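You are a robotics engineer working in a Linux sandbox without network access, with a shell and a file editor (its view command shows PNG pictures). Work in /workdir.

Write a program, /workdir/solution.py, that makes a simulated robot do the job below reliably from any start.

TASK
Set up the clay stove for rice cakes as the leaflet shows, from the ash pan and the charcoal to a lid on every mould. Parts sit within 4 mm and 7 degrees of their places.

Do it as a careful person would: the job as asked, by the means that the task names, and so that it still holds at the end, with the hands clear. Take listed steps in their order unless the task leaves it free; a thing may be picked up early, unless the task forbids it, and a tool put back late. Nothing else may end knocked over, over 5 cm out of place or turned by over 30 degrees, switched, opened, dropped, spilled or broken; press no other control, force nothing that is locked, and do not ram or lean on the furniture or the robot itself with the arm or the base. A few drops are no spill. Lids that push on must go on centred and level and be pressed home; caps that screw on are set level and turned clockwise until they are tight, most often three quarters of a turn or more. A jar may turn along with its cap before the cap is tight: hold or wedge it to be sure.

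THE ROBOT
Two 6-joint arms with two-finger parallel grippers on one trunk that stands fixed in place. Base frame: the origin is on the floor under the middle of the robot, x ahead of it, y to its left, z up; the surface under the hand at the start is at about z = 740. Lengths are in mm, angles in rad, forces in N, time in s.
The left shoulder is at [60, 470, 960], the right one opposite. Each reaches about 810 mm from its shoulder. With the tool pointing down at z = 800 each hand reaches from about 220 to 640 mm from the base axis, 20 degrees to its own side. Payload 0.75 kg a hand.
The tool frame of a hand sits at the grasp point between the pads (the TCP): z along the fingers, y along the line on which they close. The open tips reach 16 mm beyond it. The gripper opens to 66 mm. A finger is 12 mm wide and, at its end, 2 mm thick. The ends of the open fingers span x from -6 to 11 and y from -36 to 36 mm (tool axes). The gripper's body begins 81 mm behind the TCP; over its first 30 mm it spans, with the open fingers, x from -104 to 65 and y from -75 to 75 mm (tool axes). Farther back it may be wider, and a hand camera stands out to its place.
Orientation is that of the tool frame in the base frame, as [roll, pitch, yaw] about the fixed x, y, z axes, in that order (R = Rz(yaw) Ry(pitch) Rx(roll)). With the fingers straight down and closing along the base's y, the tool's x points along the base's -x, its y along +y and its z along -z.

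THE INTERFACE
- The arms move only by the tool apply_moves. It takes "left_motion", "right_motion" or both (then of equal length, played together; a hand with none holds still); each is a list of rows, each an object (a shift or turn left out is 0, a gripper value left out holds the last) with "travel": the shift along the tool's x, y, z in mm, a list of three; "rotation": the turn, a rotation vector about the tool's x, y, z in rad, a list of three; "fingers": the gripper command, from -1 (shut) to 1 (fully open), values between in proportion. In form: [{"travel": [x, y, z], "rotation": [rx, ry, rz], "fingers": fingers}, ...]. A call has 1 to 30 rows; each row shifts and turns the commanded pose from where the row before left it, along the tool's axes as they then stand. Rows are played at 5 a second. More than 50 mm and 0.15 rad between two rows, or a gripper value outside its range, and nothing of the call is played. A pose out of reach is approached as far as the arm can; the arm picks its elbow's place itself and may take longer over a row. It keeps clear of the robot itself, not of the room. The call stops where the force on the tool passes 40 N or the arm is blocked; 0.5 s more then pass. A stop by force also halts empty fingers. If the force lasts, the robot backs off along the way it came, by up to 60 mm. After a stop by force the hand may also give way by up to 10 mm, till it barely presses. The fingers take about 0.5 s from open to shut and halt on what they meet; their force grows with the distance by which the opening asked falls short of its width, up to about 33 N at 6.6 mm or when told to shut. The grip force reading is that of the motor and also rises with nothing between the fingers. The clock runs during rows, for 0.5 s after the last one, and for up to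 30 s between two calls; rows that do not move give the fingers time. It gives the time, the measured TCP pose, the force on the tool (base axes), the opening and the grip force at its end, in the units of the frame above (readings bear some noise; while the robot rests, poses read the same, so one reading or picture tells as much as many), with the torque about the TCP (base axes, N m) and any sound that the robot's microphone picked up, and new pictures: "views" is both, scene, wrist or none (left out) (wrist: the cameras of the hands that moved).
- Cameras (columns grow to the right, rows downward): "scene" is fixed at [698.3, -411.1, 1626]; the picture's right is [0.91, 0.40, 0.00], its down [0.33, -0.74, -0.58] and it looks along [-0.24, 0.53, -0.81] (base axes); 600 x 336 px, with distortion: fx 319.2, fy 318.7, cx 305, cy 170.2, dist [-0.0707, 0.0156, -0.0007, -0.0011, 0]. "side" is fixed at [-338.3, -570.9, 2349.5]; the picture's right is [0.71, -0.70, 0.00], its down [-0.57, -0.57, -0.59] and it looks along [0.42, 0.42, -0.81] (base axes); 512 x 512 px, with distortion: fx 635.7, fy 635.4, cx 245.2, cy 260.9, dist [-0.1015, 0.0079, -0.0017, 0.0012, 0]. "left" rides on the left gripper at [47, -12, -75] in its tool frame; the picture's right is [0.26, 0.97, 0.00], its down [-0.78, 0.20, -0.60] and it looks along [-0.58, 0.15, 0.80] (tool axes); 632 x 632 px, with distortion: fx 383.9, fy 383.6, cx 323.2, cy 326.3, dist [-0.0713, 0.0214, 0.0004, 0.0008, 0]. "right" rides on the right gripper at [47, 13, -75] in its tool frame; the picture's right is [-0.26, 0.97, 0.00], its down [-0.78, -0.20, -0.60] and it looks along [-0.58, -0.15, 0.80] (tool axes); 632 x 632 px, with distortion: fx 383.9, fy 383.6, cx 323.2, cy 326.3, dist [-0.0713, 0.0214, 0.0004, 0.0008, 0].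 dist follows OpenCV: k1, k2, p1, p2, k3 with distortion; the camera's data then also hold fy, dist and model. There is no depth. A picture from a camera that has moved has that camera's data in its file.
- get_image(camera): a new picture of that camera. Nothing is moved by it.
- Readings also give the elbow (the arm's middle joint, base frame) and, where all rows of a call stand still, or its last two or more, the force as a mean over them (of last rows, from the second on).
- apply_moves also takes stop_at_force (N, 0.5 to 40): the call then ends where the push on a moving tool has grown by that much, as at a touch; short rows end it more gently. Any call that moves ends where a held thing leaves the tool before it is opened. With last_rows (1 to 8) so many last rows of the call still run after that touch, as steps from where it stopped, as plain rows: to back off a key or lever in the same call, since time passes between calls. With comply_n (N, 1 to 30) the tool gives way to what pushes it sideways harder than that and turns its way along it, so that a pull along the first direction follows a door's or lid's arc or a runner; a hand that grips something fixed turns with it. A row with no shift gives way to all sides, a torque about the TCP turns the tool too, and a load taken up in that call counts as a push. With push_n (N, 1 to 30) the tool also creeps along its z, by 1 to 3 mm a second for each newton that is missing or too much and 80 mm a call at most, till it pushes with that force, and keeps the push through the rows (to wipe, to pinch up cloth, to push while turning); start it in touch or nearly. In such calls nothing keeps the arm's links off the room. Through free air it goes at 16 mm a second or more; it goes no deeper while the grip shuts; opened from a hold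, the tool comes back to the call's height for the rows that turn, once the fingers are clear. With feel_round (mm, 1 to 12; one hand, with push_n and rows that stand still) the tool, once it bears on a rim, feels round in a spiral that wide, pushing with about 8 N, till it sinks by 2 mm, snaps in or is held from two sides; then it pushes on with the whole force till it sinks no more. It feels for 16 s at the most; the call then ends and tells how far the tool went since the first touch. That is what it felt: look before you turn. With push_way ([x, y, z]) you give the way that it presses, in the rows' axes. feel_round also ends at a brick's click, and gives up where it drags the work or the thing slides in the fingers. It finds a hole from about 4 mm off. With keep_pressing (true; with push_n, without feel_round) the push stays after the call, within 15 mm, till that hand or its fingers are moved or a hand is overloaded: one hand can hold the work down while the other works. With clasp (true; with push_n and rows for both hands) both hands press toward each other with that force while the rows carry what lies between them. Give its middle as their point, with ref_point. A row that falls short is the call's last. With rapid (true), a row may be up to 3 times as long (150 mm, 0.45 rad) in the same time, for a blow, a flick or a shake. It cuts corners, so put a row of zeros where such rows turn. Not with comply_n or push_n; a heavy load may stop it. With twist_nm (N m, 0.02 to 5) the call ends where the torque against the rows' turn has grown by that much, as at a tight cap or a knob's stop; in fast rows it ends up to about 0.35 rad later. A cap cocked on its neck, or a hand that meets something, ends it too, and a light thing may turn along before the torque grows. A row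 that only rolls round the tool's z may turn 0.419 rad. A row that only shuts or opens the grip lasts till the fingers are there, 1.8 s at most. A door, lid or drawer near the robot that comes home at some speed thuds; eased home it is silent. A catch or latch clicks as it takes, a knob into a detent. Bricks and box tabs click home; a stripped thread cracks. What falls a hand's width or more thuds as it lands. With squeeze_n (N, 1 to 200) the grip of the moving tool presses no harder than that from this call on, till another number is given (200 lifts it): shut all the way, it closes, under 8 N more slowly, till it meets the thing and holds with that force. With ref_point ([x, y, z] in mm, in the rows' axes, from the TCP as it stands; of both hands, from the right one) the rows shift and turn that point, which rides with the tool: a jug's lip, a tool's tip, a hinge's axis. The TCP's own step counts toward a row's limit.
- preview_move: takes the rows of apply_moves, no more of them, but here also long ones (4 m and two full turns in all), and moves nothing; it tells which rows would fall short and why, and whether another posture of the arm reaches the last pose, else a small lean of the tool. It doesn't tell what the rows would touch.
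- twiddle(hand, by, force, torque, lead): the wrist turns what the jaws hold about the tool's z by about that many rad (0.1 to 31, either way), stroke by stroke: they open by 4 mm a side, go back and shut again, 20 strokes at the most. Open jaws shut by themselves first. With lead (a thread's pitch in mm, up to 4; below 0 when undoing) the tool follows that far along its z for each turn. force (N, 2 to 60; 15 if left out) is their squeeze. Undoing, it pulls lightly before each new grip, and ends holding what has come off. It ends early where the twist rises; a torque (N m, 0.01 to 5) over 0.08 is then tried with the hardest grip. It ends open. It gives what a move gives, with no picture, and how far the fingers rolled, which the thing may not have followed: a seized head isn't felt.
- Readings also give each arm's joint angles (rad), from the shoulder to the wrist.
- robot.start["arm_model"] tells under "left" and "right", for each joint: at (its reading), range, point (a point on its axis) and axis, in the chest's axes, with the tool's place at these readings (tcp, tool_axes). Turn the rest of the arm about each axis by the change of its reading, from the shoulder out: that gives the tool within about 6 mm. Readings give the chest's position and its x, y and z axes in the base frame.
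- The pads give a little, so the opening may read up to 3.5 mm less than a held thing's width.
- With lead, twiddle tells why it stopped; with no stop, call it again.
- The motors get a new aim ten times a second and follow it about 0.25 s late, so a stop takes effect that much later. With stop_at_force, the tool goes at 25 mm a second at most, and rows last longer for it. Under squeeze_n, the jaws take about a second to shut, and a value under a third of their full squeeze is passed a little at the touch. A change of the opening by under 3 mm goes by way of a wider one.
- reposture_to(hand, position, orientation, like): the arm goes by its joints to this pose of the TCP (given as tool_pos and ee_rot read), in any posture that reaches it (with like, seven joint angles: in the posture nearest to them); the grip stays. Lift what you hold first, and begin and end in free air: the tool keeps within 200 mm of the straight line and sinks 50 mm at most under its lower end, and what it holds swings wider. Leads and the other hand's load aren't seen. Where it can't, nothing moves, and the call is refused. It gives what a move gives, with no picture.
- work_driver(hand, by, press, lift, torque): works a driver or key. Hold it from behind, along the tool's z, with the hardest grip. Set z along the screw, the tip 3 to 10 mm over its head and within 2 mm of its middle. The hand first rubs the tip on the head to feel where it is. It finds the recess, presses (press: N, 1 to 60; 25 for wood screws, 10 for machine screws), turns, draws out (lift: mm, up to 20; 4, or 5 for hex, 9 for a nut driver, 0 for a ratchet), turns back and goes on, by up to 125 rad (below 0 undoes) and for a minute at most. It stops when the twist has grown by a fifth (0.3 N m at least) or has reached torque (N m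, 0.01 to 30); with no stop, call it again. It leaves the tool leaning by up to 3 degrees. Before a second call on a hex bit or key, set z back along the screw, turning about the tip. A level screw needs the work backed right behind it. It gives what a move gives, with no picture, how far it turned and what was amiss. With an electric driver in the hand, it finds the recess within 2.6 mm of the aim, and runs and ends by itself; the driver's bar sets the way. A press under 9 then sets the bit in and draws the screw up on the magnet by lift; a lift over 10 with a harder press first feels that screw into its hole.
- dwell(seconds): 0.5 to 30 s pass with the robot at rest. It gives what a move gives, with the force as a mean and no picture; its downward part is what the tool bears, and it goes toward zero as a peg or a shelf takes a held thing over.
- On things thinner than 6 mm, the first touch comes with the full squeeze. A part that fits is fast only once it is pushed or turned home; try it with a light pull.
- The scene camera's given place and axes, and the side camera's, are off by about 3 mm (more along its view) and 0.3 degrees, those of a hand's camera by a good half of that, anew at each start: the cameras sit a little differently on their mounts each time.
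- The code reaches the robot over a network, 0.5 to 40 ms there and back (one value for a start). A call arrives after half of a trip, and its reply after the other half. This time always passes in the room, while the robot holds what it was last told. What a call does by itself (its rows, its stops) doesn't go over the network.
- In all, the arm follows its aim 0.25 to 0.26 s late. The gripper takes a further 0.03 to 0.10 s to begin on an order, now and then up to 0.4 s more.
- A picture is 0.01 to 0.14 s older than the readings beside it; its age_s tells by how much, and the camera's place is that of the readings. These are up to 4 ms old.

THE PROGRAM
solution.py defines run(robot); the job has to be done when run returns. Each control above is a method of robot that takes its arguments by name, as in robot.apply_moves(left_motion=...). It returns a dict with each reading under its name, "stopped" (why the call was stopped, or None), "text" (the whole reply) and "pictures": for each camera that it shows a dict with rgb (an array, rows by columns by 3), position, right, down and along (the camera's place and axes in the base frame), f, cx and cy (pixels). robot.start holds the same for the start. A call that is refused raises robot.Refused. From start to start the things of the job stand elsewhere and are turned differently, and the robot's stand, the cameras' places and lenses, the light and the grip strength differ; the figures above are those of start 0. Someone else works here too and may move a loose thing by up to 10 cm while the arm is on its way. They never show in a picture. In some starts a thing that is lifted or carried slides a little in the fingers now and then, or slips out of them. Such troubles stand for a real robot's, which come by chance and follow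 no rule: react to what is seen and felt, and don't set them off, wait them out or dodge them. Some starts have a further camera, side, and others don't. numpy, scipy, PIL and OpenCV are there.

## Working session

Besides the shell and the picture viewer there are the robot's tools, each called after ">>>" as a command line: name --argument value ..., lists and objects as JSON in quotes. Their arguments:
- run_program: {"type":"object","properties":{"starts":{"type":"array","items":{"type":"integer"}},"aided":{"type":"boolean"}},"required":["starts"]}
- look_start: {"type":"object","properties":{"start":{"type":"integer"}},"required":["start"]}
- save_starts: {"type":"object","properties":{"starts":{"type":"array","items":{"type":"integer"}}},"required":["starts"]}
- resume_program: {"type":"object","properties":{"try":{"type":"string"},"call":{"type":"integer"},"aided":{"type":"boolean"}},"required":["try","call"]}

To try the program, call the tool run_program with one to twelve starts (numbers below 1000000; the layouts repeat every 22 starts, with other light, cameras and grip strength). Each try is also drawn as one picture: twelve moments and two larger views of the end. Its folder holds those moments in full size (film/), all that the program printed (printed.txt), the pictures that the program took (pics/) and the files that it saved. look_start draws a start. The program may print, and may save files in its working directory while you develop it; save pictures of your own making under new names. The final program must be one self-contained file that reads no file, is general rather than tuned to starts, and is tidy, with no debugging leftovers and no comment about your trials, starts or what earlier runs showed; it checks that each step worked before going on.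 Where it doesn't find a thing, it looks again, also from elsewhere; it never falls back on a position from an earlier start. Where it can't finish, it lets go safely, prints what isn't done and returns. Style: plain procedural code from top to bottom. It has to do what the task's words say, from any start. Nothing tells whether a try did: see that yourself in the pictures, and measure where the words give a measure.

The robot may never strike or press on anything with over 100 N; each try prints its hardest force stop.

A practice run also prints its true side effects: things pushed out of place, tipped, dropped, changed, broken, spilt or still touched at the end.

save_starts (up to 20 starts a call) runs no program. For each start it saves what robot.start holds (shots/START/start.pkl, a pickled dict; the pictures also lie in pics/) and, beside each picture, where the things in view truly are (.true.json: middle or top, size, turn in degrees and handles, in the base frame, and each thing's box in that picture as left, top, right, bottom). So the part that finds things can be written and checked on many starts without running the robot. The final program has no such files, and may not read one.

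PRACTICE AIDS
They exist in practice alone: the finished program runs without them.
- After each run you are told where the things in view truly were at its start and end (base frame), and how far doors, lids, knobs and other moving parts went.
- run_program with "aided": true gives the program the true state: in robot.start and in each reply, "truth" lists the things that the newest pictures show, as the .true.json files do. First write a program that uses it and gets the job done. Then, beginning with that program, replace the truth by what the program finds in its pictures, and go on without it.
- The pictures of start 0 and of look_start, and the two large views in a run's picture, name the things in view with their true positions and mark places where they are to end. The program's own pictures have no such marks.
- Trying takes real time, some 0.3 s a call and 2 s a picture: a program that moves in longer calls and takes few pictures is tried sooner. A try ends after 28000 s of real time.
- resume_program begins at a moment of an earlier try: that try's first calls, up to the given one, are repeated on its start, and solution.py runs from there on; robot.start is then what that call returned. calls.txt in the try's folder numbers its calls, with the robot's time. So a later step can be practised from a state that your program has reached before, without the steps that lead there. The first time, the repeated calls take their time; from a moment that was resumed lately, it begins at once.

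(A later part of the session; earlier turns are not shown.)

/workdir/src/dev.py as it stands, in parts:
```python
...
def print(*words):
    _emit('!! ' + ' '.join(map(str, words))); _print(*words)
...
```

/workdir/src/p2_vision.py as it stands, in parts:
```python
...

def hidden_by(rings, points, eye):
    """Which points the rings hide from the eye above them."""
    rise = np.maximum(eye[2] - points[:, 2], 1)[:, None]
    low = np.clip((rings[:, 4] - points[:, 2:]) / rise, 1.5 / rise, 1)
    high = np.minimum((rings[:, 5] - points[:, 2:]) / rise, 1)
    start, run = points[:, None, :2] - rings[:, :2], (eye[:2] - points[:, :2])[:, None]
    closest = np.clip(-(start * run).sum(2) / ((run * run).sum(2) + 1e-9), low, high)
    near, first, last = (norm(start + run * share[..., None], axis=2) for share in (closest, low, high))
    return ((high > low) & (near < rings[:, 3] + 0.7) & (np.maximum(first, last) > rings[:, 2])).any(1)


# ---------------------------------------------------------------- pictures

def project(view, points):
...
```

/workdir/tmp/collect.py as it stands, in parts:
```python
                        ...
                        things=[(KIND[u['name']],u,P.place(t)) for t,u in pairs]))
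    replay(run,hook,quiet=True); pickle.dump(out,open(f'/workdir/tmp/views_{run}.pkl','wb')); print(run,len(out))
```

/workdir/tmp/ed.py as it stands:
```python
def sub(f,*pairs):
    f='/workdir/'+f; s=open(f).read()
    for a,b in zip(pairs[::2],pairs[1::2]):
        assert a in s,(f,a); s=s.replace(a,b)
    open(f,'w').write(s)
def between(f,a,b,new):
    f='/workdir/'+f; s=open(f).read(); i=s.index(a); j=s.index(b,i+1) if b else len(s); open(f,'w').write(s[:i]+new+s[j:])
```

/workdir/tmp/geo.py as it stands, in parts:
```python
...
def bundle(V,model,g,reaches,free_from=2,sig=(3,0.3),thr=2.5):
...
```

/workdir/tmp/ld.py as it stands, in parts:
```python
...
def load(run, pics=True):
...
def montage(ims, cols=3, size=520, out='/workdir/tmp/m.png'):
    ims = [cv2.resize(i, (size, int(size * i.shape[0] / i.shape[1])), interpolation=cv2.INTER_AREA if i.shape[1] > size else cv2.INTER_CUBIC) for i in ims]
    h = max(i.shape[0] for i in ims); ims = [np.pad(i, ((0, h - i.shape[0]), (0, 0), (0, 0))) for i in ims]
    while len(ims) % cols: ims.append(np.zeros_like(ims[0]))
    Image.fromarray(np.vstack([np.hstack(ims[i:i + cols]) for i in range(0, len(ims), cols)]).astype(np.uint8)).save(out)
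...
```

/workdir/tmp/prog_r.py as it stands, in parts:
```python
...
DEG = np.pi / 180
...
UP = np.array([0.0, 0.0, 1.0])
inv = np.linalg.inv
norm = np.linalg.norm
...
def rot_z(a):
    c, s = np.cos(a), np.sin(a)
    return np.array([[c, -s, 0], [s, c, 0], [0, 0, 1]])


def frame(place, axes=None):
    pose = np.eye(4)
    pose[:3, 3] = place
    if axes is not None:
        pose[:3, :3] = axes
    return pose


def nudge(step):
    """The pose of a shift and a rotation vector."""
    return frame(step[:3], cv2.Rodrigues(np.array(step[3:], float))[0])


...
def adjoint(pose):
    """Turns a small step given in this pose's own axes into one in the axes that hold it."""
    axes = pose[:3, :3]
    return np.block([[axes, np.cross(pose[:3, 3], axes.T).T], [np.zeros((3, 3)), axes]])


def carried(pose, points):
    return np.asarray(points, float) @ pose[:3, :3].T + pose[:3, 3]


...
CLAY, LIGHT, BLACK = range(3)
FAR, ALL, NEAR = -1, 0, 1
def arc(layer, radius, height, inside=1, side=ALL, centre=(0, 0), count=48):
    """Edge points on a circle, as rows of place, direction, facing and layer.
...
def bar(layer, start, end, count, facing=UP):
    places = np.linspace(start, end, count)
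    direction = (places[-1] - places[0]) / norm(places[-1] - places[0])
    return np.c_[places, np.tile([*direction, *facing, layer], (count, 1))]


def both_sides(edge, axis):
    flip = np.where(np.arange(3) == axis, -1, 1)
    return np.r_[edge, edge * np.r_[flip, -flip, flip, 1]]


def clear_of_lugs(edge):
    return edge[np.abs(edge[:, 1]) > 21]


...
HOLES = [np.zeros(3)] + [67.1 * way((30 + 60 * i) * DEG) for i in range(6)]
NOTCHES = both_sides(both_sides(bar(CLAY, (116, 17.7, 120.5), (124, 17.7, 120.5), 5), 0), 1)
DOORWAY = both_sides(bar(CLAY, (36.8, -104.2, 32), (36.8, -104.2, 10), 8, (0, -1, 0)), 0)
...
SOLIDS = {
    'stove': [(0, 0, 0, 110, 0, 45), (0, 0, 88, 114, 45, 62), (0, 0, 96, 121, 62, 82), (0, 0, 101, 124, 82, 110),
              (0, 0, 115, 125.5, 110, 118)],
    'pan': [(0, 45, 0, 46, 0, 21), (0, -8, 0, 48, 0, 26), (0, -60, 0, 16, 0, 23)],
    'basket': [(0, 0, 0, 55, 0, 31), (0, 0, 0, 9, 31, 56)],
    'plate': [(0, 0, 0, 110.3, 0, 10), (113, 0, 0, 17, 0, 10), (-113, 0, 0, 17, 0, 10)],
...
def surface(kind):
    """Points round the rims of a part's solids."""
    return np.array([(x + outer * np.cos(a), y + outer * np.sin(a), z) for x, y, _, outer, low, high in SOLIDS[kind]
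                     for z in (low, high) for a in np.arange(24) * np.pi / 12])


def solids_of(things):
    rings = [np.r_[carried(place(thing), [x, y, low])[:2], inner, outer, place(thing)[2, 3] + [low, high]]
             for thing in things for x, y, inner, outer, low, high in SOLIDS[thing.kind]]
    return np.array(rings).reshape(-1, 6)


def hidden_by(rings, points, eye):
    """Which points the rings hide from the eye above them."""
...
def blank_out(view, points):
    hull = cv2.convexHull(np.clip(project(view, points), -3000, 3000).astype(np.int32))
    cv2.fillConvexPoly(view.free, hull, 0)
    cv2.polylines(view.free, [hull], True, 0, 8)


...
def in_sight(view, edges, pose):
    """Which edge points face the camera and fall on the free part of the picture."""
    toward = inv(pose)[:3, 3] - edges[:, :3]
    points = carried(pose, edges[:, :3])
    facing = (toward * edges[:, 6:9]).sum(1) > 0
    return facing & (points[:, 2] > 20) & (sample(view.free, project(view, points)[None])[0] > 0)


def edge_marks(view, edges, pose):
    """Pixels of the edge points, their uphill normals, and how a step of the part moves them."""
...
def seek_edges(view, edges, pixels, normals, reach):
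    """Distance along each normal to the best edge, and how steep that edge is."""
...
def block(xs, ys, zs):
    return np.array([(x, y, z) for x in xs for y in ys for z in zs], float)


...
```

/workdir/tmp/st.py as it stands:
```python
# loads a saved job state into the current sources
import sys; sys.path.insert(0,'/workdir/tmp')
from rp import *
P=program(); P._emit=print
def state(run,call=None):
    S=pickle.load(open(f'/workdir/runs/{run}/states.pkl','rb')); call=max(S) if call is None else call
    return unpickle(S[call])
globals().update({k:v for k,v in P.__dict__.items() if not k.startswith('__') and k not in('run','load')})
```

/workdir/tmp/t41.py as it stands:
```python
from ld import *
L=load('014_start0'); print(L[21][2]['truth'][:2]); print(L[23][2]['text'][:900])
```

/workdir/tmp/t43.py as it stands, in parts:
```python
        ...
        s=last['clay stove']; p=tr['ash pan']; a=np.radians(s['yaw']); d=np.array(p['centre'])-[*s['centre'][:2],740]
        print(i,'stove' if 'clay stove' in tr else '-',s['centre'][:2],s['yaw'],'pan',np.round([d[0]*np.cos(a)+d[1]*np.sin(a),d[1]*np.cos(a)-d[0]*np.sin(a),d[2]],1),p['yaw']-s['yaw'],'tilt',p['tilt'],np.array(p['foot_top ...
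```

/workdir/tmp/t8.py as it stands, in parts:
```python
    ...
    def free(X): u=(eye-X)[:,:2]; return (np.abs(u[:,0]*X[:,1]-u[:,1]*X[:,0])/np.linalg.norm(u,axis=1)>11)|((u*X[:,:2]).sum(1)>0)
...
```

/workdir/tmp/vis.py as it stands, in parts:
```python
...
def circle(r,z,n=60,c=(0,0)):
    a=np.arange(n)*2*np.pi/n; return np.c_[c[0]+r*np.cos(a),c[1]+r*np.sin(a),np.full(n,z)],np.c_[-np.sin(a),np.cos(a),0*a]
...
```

```bash
cd /workdir && cat > tmp/bundle.py <<'E'
import sys; sys.path.insert(0,'/workdir/tmp')
from st import *
np.set_printoptions(precision=2,suppress=True,linewidth=190)
RED,GREEN,BLUE=3,4,5
exec(open('/workdir/tmp/groups.py').read())
def normals3(e):
    d=e[:,3:6]; vert=np.abs(d[:,2])>.9
    n1=np.where(vert[:,None],np.cross(e[:,6:9],d),np.cross(d,UP)); n2=np.where(vert[:,None],e[:,6:9],UP); return n1,n2
V=[]
for run in [a for a in sys.argv[1:] if a[0]!='-']:
    for v in pickle.load(open(f'/workdir/tmp/views_{run}.pkl','rb')):
        if (v['things'] or v['held']) and not (run=='014_start0' and v['call']>352 and v['call']%3): V.append(Record(**v))
def layers(v):
    rgb=v.rgb.astype(np.float32); r=rgb[...,0]; v.layers=np.dstack([r-rgb[...,2],rgb.mean(2),-np.minimum(r,110),rgb[...,2]])
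names=list(G); gi={n:2*i for i,n in enumerate(names)}; geo=np.zeros(2*len(names)); N=len(geo)
prior=[x for n in names for x in G[n][4]]; inst={}
for v in V:
    v.i=N; N+=6; prior+=[6,6,6,.02,.02,.02]; v.items=[]
    for k,u,est in v.things:
        key=(k,tuple(u['centre']),u['yaw'])
        if key not in inst:
            z=u['foot_top_z'][0]; up=z>741
            if u['tilt']>0: continue
            inst[key]=Record(kind=k,pose=frame([*u['centre'][:2],z],rot_z(u['yaw']*DEG)),i=N,ctx='in' if up else 'on',sum=np.zeros(6),base=None); N+=6; prior+=[.3,.3,.3 if up else .02]+[.3*DEG if up else 1e-4]*2+[.3*DEG]
        v.items.append(inst[key])
    v.hand=None
    if v.held:
        k,pose,u=v.held; st=[t for t in v.items if t.kind=='stove']; over=bool(st) and norm((v.cam@pose-st[0].pose)[:2,3])<(225 if k=='pan' else 130) and (k!='pan' or abs((inv(st[0].pose)@v.cam@pose)[0,3])<15)
        if u and (k!='pan' or u['tilt']<4): v.hand=Record(kind=k,pose=pose,i=N,ctx='held in' if over else 'held',sum=np.zeros(6),truth=u); N+=6; prior+=[3,3,3,.04,.04,.04]
    v.sum=np.zeros(6)
prior=np.array(prior,float); print(len(V),'views',len(inst),'things',N)
def edges_for(kind,ctx):
    out=[]
    for n,(k,c,e,use,_) in G.items():
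        if k==kind and ctx in c:
            e=e.copy(); n1,n2=normals3(e); e[:,:3]+=geo[gi[n]]*n1+geo[gi[n]+1]*n2; out.append(np.c_[e,np.full(len(e),gi[n]),np.full(len(e),use)])
    return np.vstack(out)
def measure(v,width):
    layers(v); rows=[]; free=v.free
    for t in [v.hand]*bool(v.hand)+v.items:
        held=t is v.hand; pose=t.pose if held else inv(v.cam)@t.pose; e=edges_for(t.kind,t.ctx)
        if norm(pose[:3,3])>520: continue
        e=e[in_sight(v,e,pose)]
        if len(e): 
            others=[o for o in v.items if o is not t or t.kind=='stove']
            if others: e=e[~hidden_by(solids_of(others),carried(v.cam@pose,e[:,:3]),v.cam[:3,3])]
        if len(e)>8:
            px,nr,pull=edge_marks(v,e,pose); sc=v.lens['f']/carried(pose,e[:,:3])[:,2]; w=max(width,.8*np.median(sc)); off,steep=seek_edges(v,e,px,nr,w); n1,n2=normals3(e)
            rows.append((t,e,off,steep,pull,np.c_[(pull[:,:3]*n1).sum(1),(pull[:,:3]*n2).sum(1)],pose,sc,px,w))
        if held:
            v.free=free.copy()
            for ring in HULL[t.kind]: blank_out(v,carried(pose,ring))
    v.free=free; del v.layers; return rows
for it,width in enumerate([10,7,5,3.5,2.5,2.5,2.2,2.2]):
    H=np.diag(1/prior**2); b=np.zeros(N); b[:len(geo)]=-geo/prior[:len(geo)]**2; stats={}
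    for t in V+list(inst.values())+[v.hand for v in V if v.hand]: b[t.i:t.i+6]=-t.sum/prior[t.i:t.i+6]**2
    for v in V:
        v.rows=measure(v,width)
        if v.hand:
            T=v.cam@v.hand.pose; c=[0,0,v.hand.truth['size'][2]/2]; r=np.array(v.hand.truth['centre'])-carried(T,c); A=np.c_[T[:3,:3],np.cross(c,T[:3,:3])]
            J=np.c_[A,A@adjoint(inv(v.hand.pose))]; idx=np.r_[v.hand.i+np.arange(6),v.i+np.arange(6)]; w=1/.5**2/(1+(norm(r)/(width))**2); H[np.ix_(idx,idx)]+=w*J.T@J; b[idx]+=w*J.T@r
        for t,e,off,steep,pull,pg,pose,sc,px,wd in v.rows:
            g=e[:,10].astype(int); J=np.zeros((len(e),12+len(geo))); J[:,:6]=pull
            if t is not v.hand: J[:,6:12]=-pull@adjoint(inv(pose))
            idx=np.r_[t.i+np.arange(6),v.i+np.arange(6),np.arange(len(geo))]; w=np.clip((steep-1.5)/4,0,1)/(1+(off/(.45*wd))**2)**2/(.3*wd)**2
            J[np.arange(len(e)),12+g]=pg[:,0]; J[np.arange(len(e)),13+g]=pg[:,1]; J[e[:,11]==0,:12]=0
            H[np.ix_(idx,idx)]+=J.T*w@J; b[idx]+=J.T*w@off
            for k in set(g): m=g==k; stats.setdefault((k,t.ctx),[]).append(np.c_[off[m],steep[m],sc[m]])
    if it<2: H[:len(geo),:len(geo)]+=np.eye(len(geo))*1e6
    x=np.linalg.solve(H,b); geo+=x[:len(geo)]
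    for t in list(inst.values())+[v.hand for v in V if v.hand]: t.pose=t.pose@nudge(x[t.i:t.i+6]); t.sum+=x[t.i:t.i+6]
    for v in V: v.cam=v.cam@nudge(x[v.i:v.i+6]); v.sum+=x[v.i:v.i+6]
sd=np.sqrt(np.diag(inv(H)))
for n in names:
    k,c,e,use,_=G[n]; n1,n2=normals3(e); p=e[0,:3]+geo[gi[n]]*n1[0]+geo[gi[n]+1]*n2[0]; q=e[0,:3]; s=''
    for ctx in c:
        if (gi[n],ctx) in stats: a=np.vstack(stats[gi[n],ctx]); ok=(a[:,1]>2.5)&(np.abs(a[:,0])<np.maximum(1.2,.45*a[:,2])); s+=' %s:%d%% s%d e%.2f'%(ctx,100*ok.mean(),np.median(a[:,1]),np.sqrt(np.mean((a[ok,0]/a[ok,2])**2)) if ok.any() else 0)
    d=geo[gi[n]:gi[n]+2]; print('%-18s'%(k+' '+n.split(':')[1]),'d %5.2f %5.2f'%tuple(d),'±%.1f %.1f'%tuple(sd[gi[n]:gi[n]+2]),'z %.1f'%p[2],s)
print('instances rms',np.sqrt(np.mean([t.sum[:3]**2 for t in inst.values()],0)))
for key,t in inst.items():
    if t.ctx=='in' and '-i' in sys.argv: print(key,np.round(t.pose[:3,3],1))
def overlay(v):
    im=cv2.resize((255*(np.clip(v.rgb.astype(float),0,255)/255)**.7).astype(np.uint8),None,fx=2,fy=2,interpolation=cv2.INTER_CUBIC)
    for t,e,off,steep,pull,pg,pose,sc,px,wd in v.rows:
        for p,o in zip(px,(steep>2.5)&(np.abs(off)<np.maximum(1.2,.45*sc))): cv2.circle(im,(int((p[0]*2+.5)*16),int((p[1]*2+.5)*16)),24,(0,255,0) if o else (255,0,255),-1,cv2.LINE_AA,4)
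    return im[::-1,::-1]
os.makedirs('/workdir/tmp/ov',exist_ok=True)
for v in V: Image.fromarray(overlay(v)).save(f'/workdir/tmp/ov/{v.run[:3]}_{v.call}.jpg',quality=92)
E
cat > tmp/groups.py <<'E'
BLUE=3
ON,IN,BOTH=('on','held'),('in','held in'),('on','held','in','held in')
G={}
def g(kind,name,ctx,e,use=1,sd=(1.5,1.5)): G[kind+':'+name]=(kind,ctx,e,use,sd)
def holes(layer,z,side): return np.vstack([arc(layer,24,z,-1,side,h[:2],20) for h in HOLES])
g('stove','outer far',BOTH,clear_of_lugs(arc(CLAY,126.5,118.9,1,FAR,count=96)))
g('stove','inner near',BOTH,clear_of_lugs(arc(CLAY,114.3,121,-1,NEAR,count=96)),sd=(1.5,.1))
g('stove','inner far',BOTH,clear_of_lugs(arc(CLAY,114.3,112,-1,FAR,count=96)),sd=(2,3))
g('stove','band low',BOTH,arc(CLAY,123.1,82.7,-1,NEAR)); g('stove','band top',BOTH,arc(CLAY,124.6,94.9,1,NEAR))
g('stove','notch',BOTH,NOTCHES); g('stove','jamb',BOTH,DOORWAY)
e=arc(CLAY,111.5,35,1,NEAR,count=150); g('stove','lintel',BOTH,e[(np.abs(e[:,0])<34)&(e[:,1]<0)]*[1,1,1,-1,-1,-1,1,1,1,1])
g('stove','foot',BOTH,arc(CLAY,110.5,0,1,NEAR),sd=(2,.1))
g('pan','side inner',BOTH,both_sides(bar(LIGHT,(32.3,70,23),(32.3,-30,23),18),0))
g('pan','end inner',BOTH,bar(LIGHT,(-28,75,22),(28,75,22),12))
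g('pan','face top',BOTH,bar(LIGHT,(30,-37.5,31),(-30,-37.5,31),12))
g('pan','handle far',BOTH,both_sides(bar(CLAY,(6.1,-73,22),(6.1,-48,22),7,(-1,0,0)),0))
g('pan','handle near',BOTH,both_sides(bar(CLAY,(6.1,-73,9),(6.1,-48,9),7,(1,0,0)),0))
g('pan','handle end',BOTH,bar(CLAY,(-4,-77.5,9),(4,-77.5,9),5,(0,-1,0)),sd=(.1,1.5))
g('pan','side outer C',('held in',),both_sides(bar(CLAY,(35,74,24),(35,20,24),14),0))
g('pan','end outer C',('held in',),bar(CLAY,(-30,77,22),(30,77,22),14))
g('pan','face top C',('in',),bar(CLAY,(-38,-36.5,32),(38,-36.5,32),14),sd=(1.5,.1))
g('pan','face side C',('in',),both_sides(bar(CLAY,(42,-38,30),(42,-38,8),7,(0,-1,0)),0))
g('basket','outer far',ON,arc(BLACK,55,31,1,FAR)); g('basket','foot',ON,arc(BLACK,55,0,1,NEAR),sd=(1.5,.1)); g('basket','inner',BOTH,arc(LIGHT,52.9,31,-1)); g('basket','knob',BOTH,arc(LIGHT,8.7,57,count=16),sd=(1.5,.2))
g('basket','outer C',IN,arc(CLAY,55,31,-1)); g('basket','outer B',IN,arc(BLUE,55,31,1),0); g('basket','outer L',IN,arc(LIGHT,55,31,1),0)
g('plate','outer far',ON,clear_of_lugs(arc(CLAY,110.3,10.5,1,FAR,count=64)),sd=(1.5,.3)); g('plate','outer near',ON,clear_of_lugs(arc(CLAY,110.3,0,1,NEAR,count=64)),sd=(1.5,.3))
g('plate','hole near',ON,holes(CLAY,10.5,NEAR)); g('plate','hole far',ON,holes(CLAY,0,FAR))
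g('plate','lug top',ON,both_sides(both_sides(bar(CLAY,(124,14.5,10),(113,14.5,10),5,(0,-1,0)),0),1)); g('plate','lug low',ON,both_sides(both_sides(bar(CLAY,(124,14.5,0),(113,14.5,0),5,(0,1,0)),0),1))
g('plate','hole near B',IN,holes(BLUE,10.5,NEAR)); g('plate','hole far B',IN,holes(BLUE,10.5,FAR)); g('plate','hole near L',IN,holes(LIGHT,10.5,NEAR),0); g('plate','hole far L',IN,holes(LIGHT,10.5,FAR),0)
g('plate','outer B',IN,clear_of_lugs(arc(BLUE,110.3,10.5,1,count=64)),0); g('plate','outer L',IN,clear_of_lugs(arc(LIGHT,110.3,10.5,1,count=64)),0); g('plate','outer C',IN,clear_of_lugs(arc(CLAY,110.3,10.5,-1,FAR,count=64)),0)
g('mould','inner near',BOTH,arc(CLAY,24.6,22.5,-1,NEAR)); g('mould','inner far',BOTH,arc(CLAY,24.6,22.5,-1,FAR),0,(2,5)); g('mould','outer far',BOTH,arc(CLAY,28,21.5,1,FAR)); g('mould','outer near',BOTH,arc(CLAY,28,12.5,1,NEAR))
g('mould','inner near L',BOTH,arc(LIGHT,24.6,22.5,-1,NEAR),0); g('mould','inner far L',BOTH,arc(LIGHT,24.6,22.5,-1,FAR),0,(2,5)); g('mould','outer far L',IN,arc(LIGHT,28,21.5,1,FAR),0); g('mould','outer near L',IN,arc(LIGHT,28,12.5,1,NEAR),0); g('mould','top near L',BOTH,arc(LIGHT,27.6,22,1,NEAR),0)
g('lid','far',ON,arc(CLAY,29,9,1,FAR)); g('lid','near',ON,arc(CLAY,29,6,1,NEAR)); g('lid','knob',BOTH,arc(CLAY,8.7,34.5,count=20),0); g('lid','knob L',BOTH,arc(LIGHT,8.7,34.5,count=20),0)
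g('lid','far L',IN,arc(LIGHT,29,9,1,FAR)); g('lid','near L',BOTH,arc(LIGHT,29,9,1,NEAR)); g('lid','near low B',IN,arc(BLUE,29,6,1,NEAR),0)
HULL={k:surface(k).reshape(-1,48,3) for k in SOLIDS}; HULL['pan']=[block((-35,35),(-38,77),(0,24)),block((-42,42),(-39,-36),(0,32)),block((-6,6),(-78,-38),(8,23))]
P.SOLIDS['pan']=[(0,45,0,38,0,22),(0,-4,0,36,0,24),(-22,-34,0,20,0,31),(22,-34,0,20,0,31),(0,-60,0,12,0,23)]
E
cd tmp; time python bundle.py 013_start0 014_start0
```

```text
141 views 43 things 1460
stove outer far    d  0.14  0.70 ±0.0 0.1 z 119.6  on:91% s25 e0.25
stove inner near   d -0.27 -0.23 ±0.0 0.1 z 120.8  on:72% s14 e0.30
stove inner far    d  0.23 -0.12 ±0.1 0.1 z 111.9  on:51% s8 e0.43
stove band low     d  0.75 -0.13 ±0.3 0.1 z 82.6  on:93% s23 e0.22
stove band top     d  0.20  0.43 ±0.1 0.1 z 95.3  on:91% s23 e0.29
stove notch        d -0.26  0.15 ±0.0 0.1 z 120.7  on:79% s9 e0.36
stove jamb         d -0.30  1.26 ±0.1 0.1 z 32.0  on:86% s9 e0.20
stove lintel       d -0.52 -1.41 ±1.4 1.0 z 33.6  on:0% s0 e0.00
stove foot         d -2.12  0.02 ±0.3 0.1 z 0.0  on:90% s14 e0.16
pan side inner     d  0.28  0.10 ±0.0 0.2 z 23.1  on:97% s25 e0.17 held:75% s27 e0.13 in:0% s0 e0.00 held in:35% s2 e0.19
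pan end inner      d  0.75 -1.17 ±0.1 0.1 z 20.8  on:100% s26 e0.28 held:100% s30 e0.14 held in:100% s10 e0.16
pan face top       d -0.34  0.52 ±0.1 0.1 z 31.5  on:99% s18 e0.16 held:100% s19 e0.05 in:87% s15 e0.24 held in:80% s10 e0.13
pan handle far     d  0.67  1.17 ±0.1 0.3 z 23.2  on:100% s13 e0.10 held:50% s5 e0.03 in:100% s11 e0.31 held in:80% s4 e0.19
pan handle near    d  0.19  0.13 ±0.1 0.4 z 9.1  on:72% s11 e0.33 held:73% s9 e0.13 in:94% s8 e0.24 held in:53% s7 e0.06
pan handle end     d -0.14  1.52 ±0.1 0.2 z 10.5  on:100% s11 e0.12 held:93% s13 e0.05 in:79% s9 e0.53 held in:96% s12 e0.08
pan side outer C   d -0.20 -0.37 ±1.2 0.9 z 23.6  held in:95% s15 e0.14
pan end outer C    d -0.02  0.27 ±1.5 0.3 z 22.3  held in:85% s13 e0.09
pan face top C     d  1.09 -0.04 ±0.2 0.1 z 32.0  in:71% s8 e0.41
pan face side C    d  0.45 -0.36 ±0.1 0.4 z 30.0  in:85% s9 e0.14
basket outer far   d -0.14 -1.44 ±0.1 0.2 z 29.6  on:69% s30 e0.39 held:87% s24 e0.21
basket foot        d -1.47  0.12 ±0.1 0.1 z 0.1  on:80% s11 e0.48
basket inner       d  0.21  1.06 ±0.1 0.2 z 32.1  on:69% s25 e0.40 held:96% s11 e0.18 in:100% s10 e0.03 held in:100% s38 e0.05
basket knob        d -0.10 -0.49 ±0.1 0.1 z 56.5  on:55% s6 e0.43 held:88% s4 e0.11 in:81% s8 e0.17 held in:100% s27 e0.12
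basket outer C     d  0.11  0.96 ±0.1 0.3 z 32.0  in:52% s4 e0.25 held in:100% s15 e0.06
basket outer B     d -0.21  1.25 ±0.1 0.2 z 32.2  in:100% s8 e0.09 held in:100% s30 e0.04
basket outer L     d -0.21  1.21 ±0.1 0.2 z 32.2  in:93% s6 e0.12 held in:100% s24 e0.04
plate outer far    d  0.43  0.11 ±0.1 0.1 z 10.6  on:92% s14 e0.27 held:100% s26 e0.10
plate outer near   d  0.18  0.40 ±0.1 0.1 z 0.4  on:93% s10 e0.25
plate hole near    d  0.03  0.12 ±0.0 0.1 z 10.6  on:87% s13 e0.39 held:85% s16 e0.12
plate hole far     d -0.23  1.01 ±0.0 0.1 z 1.0  on:70% s7 e0.54 held:78% s14 e0.13
plate lug top      d  0.15  0.94 ±0.2 0.2 z 10.9  on:92% s13 e0.35
plate lug low      d -0.35  0.69 ±0.2 0.3 z 0.7  on:50% s3 e0.32
plate hole near B  d  0.08  0.88 ±0.0 0.2 z 11.4  in:58% s6 e0.24 held in:90% s22 e0.08
plate hole far B   d -0.02  1.19 ±0.0 0.2 z 11.7  in:47% s4 e0.27 held in:80% s14 e0.04
plate hole near L  d  0.15  0.64 ±0.0 0.1 z 11.1  in:57% s10 e0.24 held in:85% s23 e0.14
plate hole far L   d -0.06  0.94 ±0.0 0.1 z 11.4  in:51% s6 e0.30 held in:76% s15 e0.11
plate outer B      d  0.94  0.38 ±0.0 0.0 z 10.9  in:64% s5 e0.47 held in:25% s0 e0.14
plate outer L      d  0.96  0.45 ±0.0 0.0 z 10.9  in:58% s6 e0.46 held in:25% s0 e0.05
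plate outer C      d -2.53 -0.91 ±0.1 0.1 z 9.6  in:41% s8 e0.40 held in:0% s0 e0.00
mould inner near   d  0.18  0.15 ±0.0 0.1 z 22.7  on:95% s14 e0.26 held:86% s12 e0.19 in:74% s13 e0.23 held in:85% s11 e0.17
mould inner far    d  0.67  0.72 ±0.0 0.0 z 23.2  on:33% s7 e0.50 held:24% s3 e0.26 in:25% s4 e0.41 held in:17% s2 e0.26
mould outer far    d  0.75  0.72 ±0.0 0.1 z 22.2  on:95% s24 e0.20 held:97% s24 e0.10 in:79% s12 e0.23 held in:82% s12 e0.13
mould outer near   d  0.31  1.17 ±0.0 0.1 z 13.7  on:93% s18 e0.28 held:99% s25 e0.15 in:61% s6 e0.31 held in:99% s12 e0.10
mould inner near L d -0.24  0.39 ±0.0 0.0 z 22.9  on:95% s15 e0.20 held:96% s11 e0.17 in:67% s13 e0.22 held in:98% s11 e0.13
mould inner far L  d -0.56  0.20 ±0.0 0.0 z 22.7  on:58% s14 e0.49 held:34% s5 e0.26 in:73% s7 e0.41 held in:40% s2 e0.24
mould outer far L  d  0.69  0.50 ±0.0 0.0 z 22.0  in:74% s14 e0.22 held in:48% s3 e0.19
mould outer near L d  0.30  0.97 ±0.0 0.0 z 13.5  in:47% s4 e0.29 held in:95% s13 e0.14
mould top near L   d  1.08 -0.08 ±0.0 0.0 z 21.9  on:69% s6 e0.42 held:17% s0 e0.36 in:76% s12 e0.32 held in:51% s3 e0.29
lid far            d -0.13 -0.27 ±0.0 0.1 z 8.7  on:90% s23 e0.19 held:94% s23 e0.04
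lid near           d -0.15  0.11 ±0.0 0.1 z 6.1  on:97% s20 e0.20 held:100% s23 e0.04
lid knob           d  0.15 -1.71 ±0.0 0.0 z 32.8  on:49% s2 e0.47 held:21% s0 e0.24 in:44% s2 e0.39 held in:7% s0 e0.29
lid knob L         d  0.20 -1.72 ±0.0 0.0 z 32.8  on:66% s6 e0.27 held:2% s0 e0.08 in:77% s7 e0.25 held in:19% s0 e0.29
lid far L          d -0.07  0.18 ±0.0 0.1 z 9.2  in:93% s23 e0.10 held in:86% s22 e0.11
lid near L         d -0.14 -0.12 ±0.0 0.1 z 8.9  on:86% s11 e0.30 held:8% s0 e0.17 in:99% s21 e0.23 held in:97% s21 e0.07
lid near low B     d -0.05  2.98 ±0.0 0.0 z 9.0  in:99% s17 e0.18 held in:97% s19 e0.11
instances rms [0.37 0.36 0.18]
real	0m34.838s
user	1m5.107s
sys	0m0.491s
```

```bash
cd /workdir && cat > tmp/ov.py <<'E'
import sys; sys.path.insert(0,'/workdir/tmp')
from ld import *
ims=[]
for a in sys.argv[1:]:
    n,*c=a.split(':'); im=np.array(Image.open(f'/workdir/tmp/ov/{n}.jpg'))
    if c: x,y,s=[2*int(k) for k in c[0].split(',')]; im=im[y:y+s,x:x+s]
    im=cv2.resize(im,(900,900),interpolation=cv2.INTER_CUBIC); cv2.putText(im,n,(10,40),0,1.3,(255,255,0),3); ims.append(im)
montage(ims,cols=3 if len(ims)>4 else min(2,len(ims)),size=500 if len(ims)>4 else 700)
E
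python tmp/ov.py 014_80:230,30,330 014_178:110,290,342 014_214:0,200,432 014_11:100,50,450 014_163 014_60:100,150,450
```

```text
(no output)
```

View /workdir/tmp/m.png

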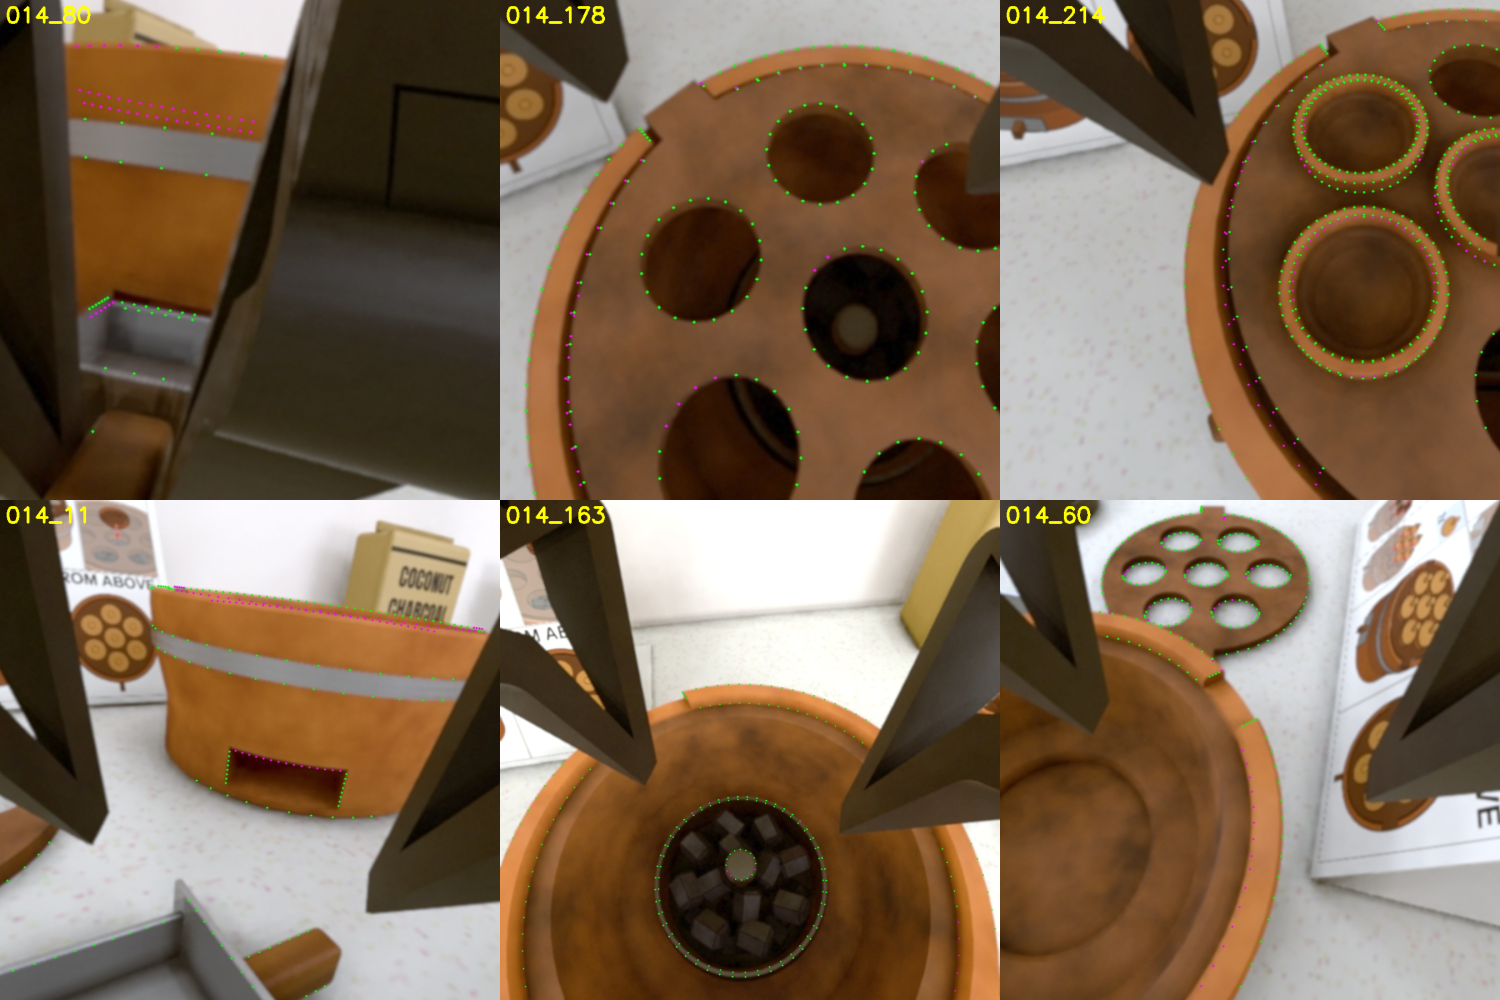

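```bash
cd /workdir && python - <<'E'
import sys; sys.path.insert(0,'tmp')
from ed import *
between('src/p2_vision.py','def hidden_by','# ---------------------------------------------------------------- pictures','''def hidden_by(rings, points, eye):
    """Which points the rings hide from the eye."""
    run = (eye - points)[:, None]
    rise = np.copysign(np.maximum(np.abs(run[..., 2]), 1), run[..., 2])
    low, high = np.sort([(rings[:, i] - points[:, 2:]) / rise for i in (4, 5)], 0)
    low, high = np.maximum(low, np.minimum(1.5 / np.abs(rise), 0.04)), np.minimum(high, 1)
    start, run = points[:, None, :2] - rings[:, :2], run[..., :2]
    closest = np.clip(-(start * run).sum(2) / ((run * run).sum(2) + 1e-9), low, high)
    near, first, last = (norm(start + run * share[..., None], axis=2) for share in (closest, low, high))
    return ((high > low) & (near < rings[:, 3] + 0.7) & (np.maximum(first, last) > rings[:, 2])).any(1)


''')
sub('tmp/groups.py',"*[1,1,1,-1,-1,-1,1,1,1,1]","","e=arc(CLAY,111.5,35,1,NEAR,count=150)","e=arc(CLAY,111.6,34,1,NEAR,count=150)")
sub('tmp/bundle.py',"rgb.mean(2)","rgb[...,1:].mean(2)")
E
cd tmp; python bundle.py 013_start0 014_start0 -i | grep -v "^lid knob\|outer C \|B  "
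```

```text
141 views 43 things 1460
stove outer far    d  0.17  0.53 ±0.0 0.1 z 119.4  on:95% s25 e0.25
stove inner near   d -0.33 -0.23 ±0.0 0.1 z 120.8  on:74% s14 e0.32
stove inner far    d  0.26 -0.18 ±0.1 0.1 z 111.8  on:55% s8 e0.42
stove band low     d  0.62 -0.17 ±0.3 0.1 z 82.5  on:97% s23 e0.23
stove band top     d  0.22  0.33 ±0.1 0.1 z 95.2  on:93% s23 e0.29
stove notch        d -0.28  0.07 ±0.0 0.1 z 120.6  on:81% s9 e0.36
stove jamb         d -0.29  1.21 ±0.1 0.1 z 32.0  on:87% s9 e0.19
stove lintel       d -0.59  0.55 ±0.1 0.1 z 34.5  on:93% s18 e0.13
stove foot         d -1.93  0.03 ±0.2 0.1 z 0.0  on:93% s14 e0.16
pan side inner     d  0.27  0.01 ±0.0 0.2 z 23.0  on:97% s25 e0.18 held:78% s29 e0.15 in:0% s1 e0.00 held in:28% s2 e0.21
pan end inner      d  0.77 -1.21 ±0.1 0.1 z 20.8  on:100% s27 e0.26 held:100% s27 e0.14 held in:100% s10 e0.16
pan face top       d -0.36  0.51 ±0.1 0.1 z 31.5  on:97% s18 e0.16 held:100% s20 e0.05 in:90% s17 e0.27 held in:100% s10 e0.11
pan handle far     d  0.72  0.99 ±0.1 0.3 z 23.0  on:100% s13 e0.10 held:50% s5 e0.00 in:100% s11 e0.20 held in:100% s4 e0.22
pan handle near    d  0.17  0.00 ±0.1 0.4 z 9.0  on:74% s11 e0.35 held:73% s9 e0.13 in:94% s8 e0.24 held in:58% s7 e0.23
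pan handle end     d -0.14  1.49 ±0.1 0.2 z 10.5  on:100% s11 e0.13 held:93% s13 e0.05 in:70% s10 e0.44 held in:96% s11 e0.09
pan face top C     d  1.14 -0.04 ±0.2 0.1 z 32.0  in:72% s9 e0.41
pan face side C    d  0.46 -0.25 ±0.1 0.4 z 30.0  in:85% s9 e0.14
basket outer far   d -0.15 -1.48 ±0.1 0.2 z 29.5  on:69% s30 e0.40 held:87% s24 e0.20
basket foot        d -1.44  0.12 ±0.1 0.1 z 0.1  on:80% s11 e0.47
basket inner       d  0.22  1.02 ±0.1 0.2 z 32.0  on:68% s26 e0.38 held:93% s11 e0.16 in:100% s9 e0.03 held in:100% s39 e0.05
basket knob        d -0.11 -0.50 ±0.1 0.1 z 56.5  on:55% s6 e0.44 held:77% s4 e0.12 in:93% s7 e0.24 held in:100% s27 e0.13
basket outer L     d -0.21  1.24 ±0.1 0.2 z 32.2  in:100% s7 e0.10 held in:100% s28 e0.05
plate outer far    d  0.42  0.10 ±0.1 0.1 z 10.6  on:94% s14 e0.27 held:100% s26 e0.09
plate outer near   d  0.18  0.40 ±0.1 0.1 z 0.4  on:94% s9 e0.26
plate hole near    d  0.02  0.12 ±0.0 0.1 z 10.6  on:87% s13 e0.38 held:90% s16 e0.15
plate hole far     d -0.24  0.95 ±0.0 0.1 z 1.0  on:70% s7 e0.54 held:78% s14 e0.12
plate lug top      d  0.19  0.85 ±0.2 0.2 z 10.8  on:92% s13 e0.35
plate lug low      d -0.38  0.60 ±0.2 0.3 z 0.6  on:50% s3 e0.35
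plate hole near L  d  0.12  0.61 ±0.0 0.1 z 11.1  in:63% s9 e0.25 held in:85% s21 e0.11
plate hole far L   d -0.07  0.77 ±0.0 0.1 z 11.3  in:54% s6 e0.26 held in:80% s15 e0.08
plate outer L      d  0.98  0.18 ±0.0 0.0 z 10.7  in:57% s6 e0.47 held in:25% s0 e0.09
mould inner near   d  0.17 -0.04 ±0.0 0.1 z 22.5  on:95% s14 e0.27 held:89% s12 e0.20 in:77% s13 e0.22 held in:85% s11 e0.18
mould inner far    d  0.66  0.71 ±0.0 0.0 z 23.2  on:33% s7 e0.49 held:24% s4 e0.24 in:26% s4 e0.41 held in:17% s3 e0.20
mould outer far    d  0.75  0.53 ±0.0 0.1 z 22.0  on:95% s24 e0.20 held:97% s24 e0.10 in:81% s12 e0.22 held in:82% s12 e0.12
mould outer near   d  0.32  1.00 ±0.0 0.1 z 13.5  on:93% s18 e0.28 held:100% s25 e0.15 in:64% s6 e0.31 held in:99% s12 e0.10
mould inner near L d -0.31  0.30 ±0.0 0.0 z 22.8  on:94% s12 e0.19 held:94% s8 e0.16 in:68% s10 e0.22 held in:96% s8 e0.13
mould inner far L  d -0.60  0.11 ±0.0 0.0 z 22.6  on:50% s13 e0.50 held:39% s4 e0.26 in:75% s6 e0.40 held in:41% s2 e0.22
mould outer far L  d  0.67  0.36 ±0.0 0.0 z 21.9  in:76% s10 e0.21 held in:45% s2 e0.17
mould outer near L d  0.26  0.79 ±0.0 0.1 z 13.3  in:34% s2 e0.32 held in:93% s10 e0.15
mould top near L   d  1.07 -0.23 ±0.0 0.0 z 21.8  on:59% s5 e0.42 held:14% s0 e0.32 in:80% s10 e0.31 held in:43% s2 e0.27
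lid far            d -0.13 -0.45 ±0.0 0.1 z 8.5  on:90% s23 e0.19 held:94% s23 e0.04
lid near           d -0.14 -0.06 ±0.0 0.1 z 5.9  on:97% s20 e0.20 held:100% s23 e0.04
lid far L          d -0.07  0.05 ±0.0 0.1 z 9.0  in:93% s20 e0.10 held in:86% s20 e0.10
lid near L         d -0.11 -0.21 ±0.0 0.1 z 8.8  on:71% s7 e0.33 held:1% s0 e0.28 in:99% s19 e0.21 held in:97% s20 e0.07
instances rms [0.37 0.36 0.19]
('pan', (462.0, 332.0, 764.0), -163.0) [462.2 332.1 747.7]
('basket', (484.0, 262.0, 812.0), 71.0) [483.6 262.4 783.7]
('plate', (486.0, 260.0, 857.0), -161.0) [486.2 260.4 852.6]
('mould', (488.0, 261.0, 861.0), -27.0) [488.1 260.7 850.2]
('mould', (488.0, 260.0, 861.0), -27.0) [487.8 259.9 850.3]
('mould', (532.0, 311.0, 861.0), -58.0) [531.5 310.6 850.4]
('plate', (486.0, 259.0, 857.0), -161.0) [486.1 259.1 851.5]
('mould', (532.0, 310.0, 861.0), -58.0) [531.4 310.1 850.2]
('mould', (465.0, 323.0, 861.0), -54.0) [465.  323.1 849.9]
('mould', (465.0, 324.0, 861.0), -54.0) [464.9 323.5 850. ]
('mould', (420.0, 273.0, 861.0), 13.0) [421.  272.7 850.3]
('mould', (442.0, 207.0, 861.0), -99.0) [441.9 207.7 850.3]
('mould', (554.0, 246.0, 861.0), -99.0) [553.4 245.7 850.3]
('lid', (487.0, 260.0, 884.0), 20.0) [486.7 260.  866.9]
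('lid', (465.0, 324.0, 884.0), 102.0) [464.7 323.5 867. ]
('lid', (419.0, 273.0, 884.0), -146.0) [419.7 273.3 867.2]
('mould', (420.0, 272.0, 861.0), 14.0) [420.  272.6 850.5]
('lid', (421.0, 274.0, 884.0), -146.0) [421.1 273.6 866.9]
```

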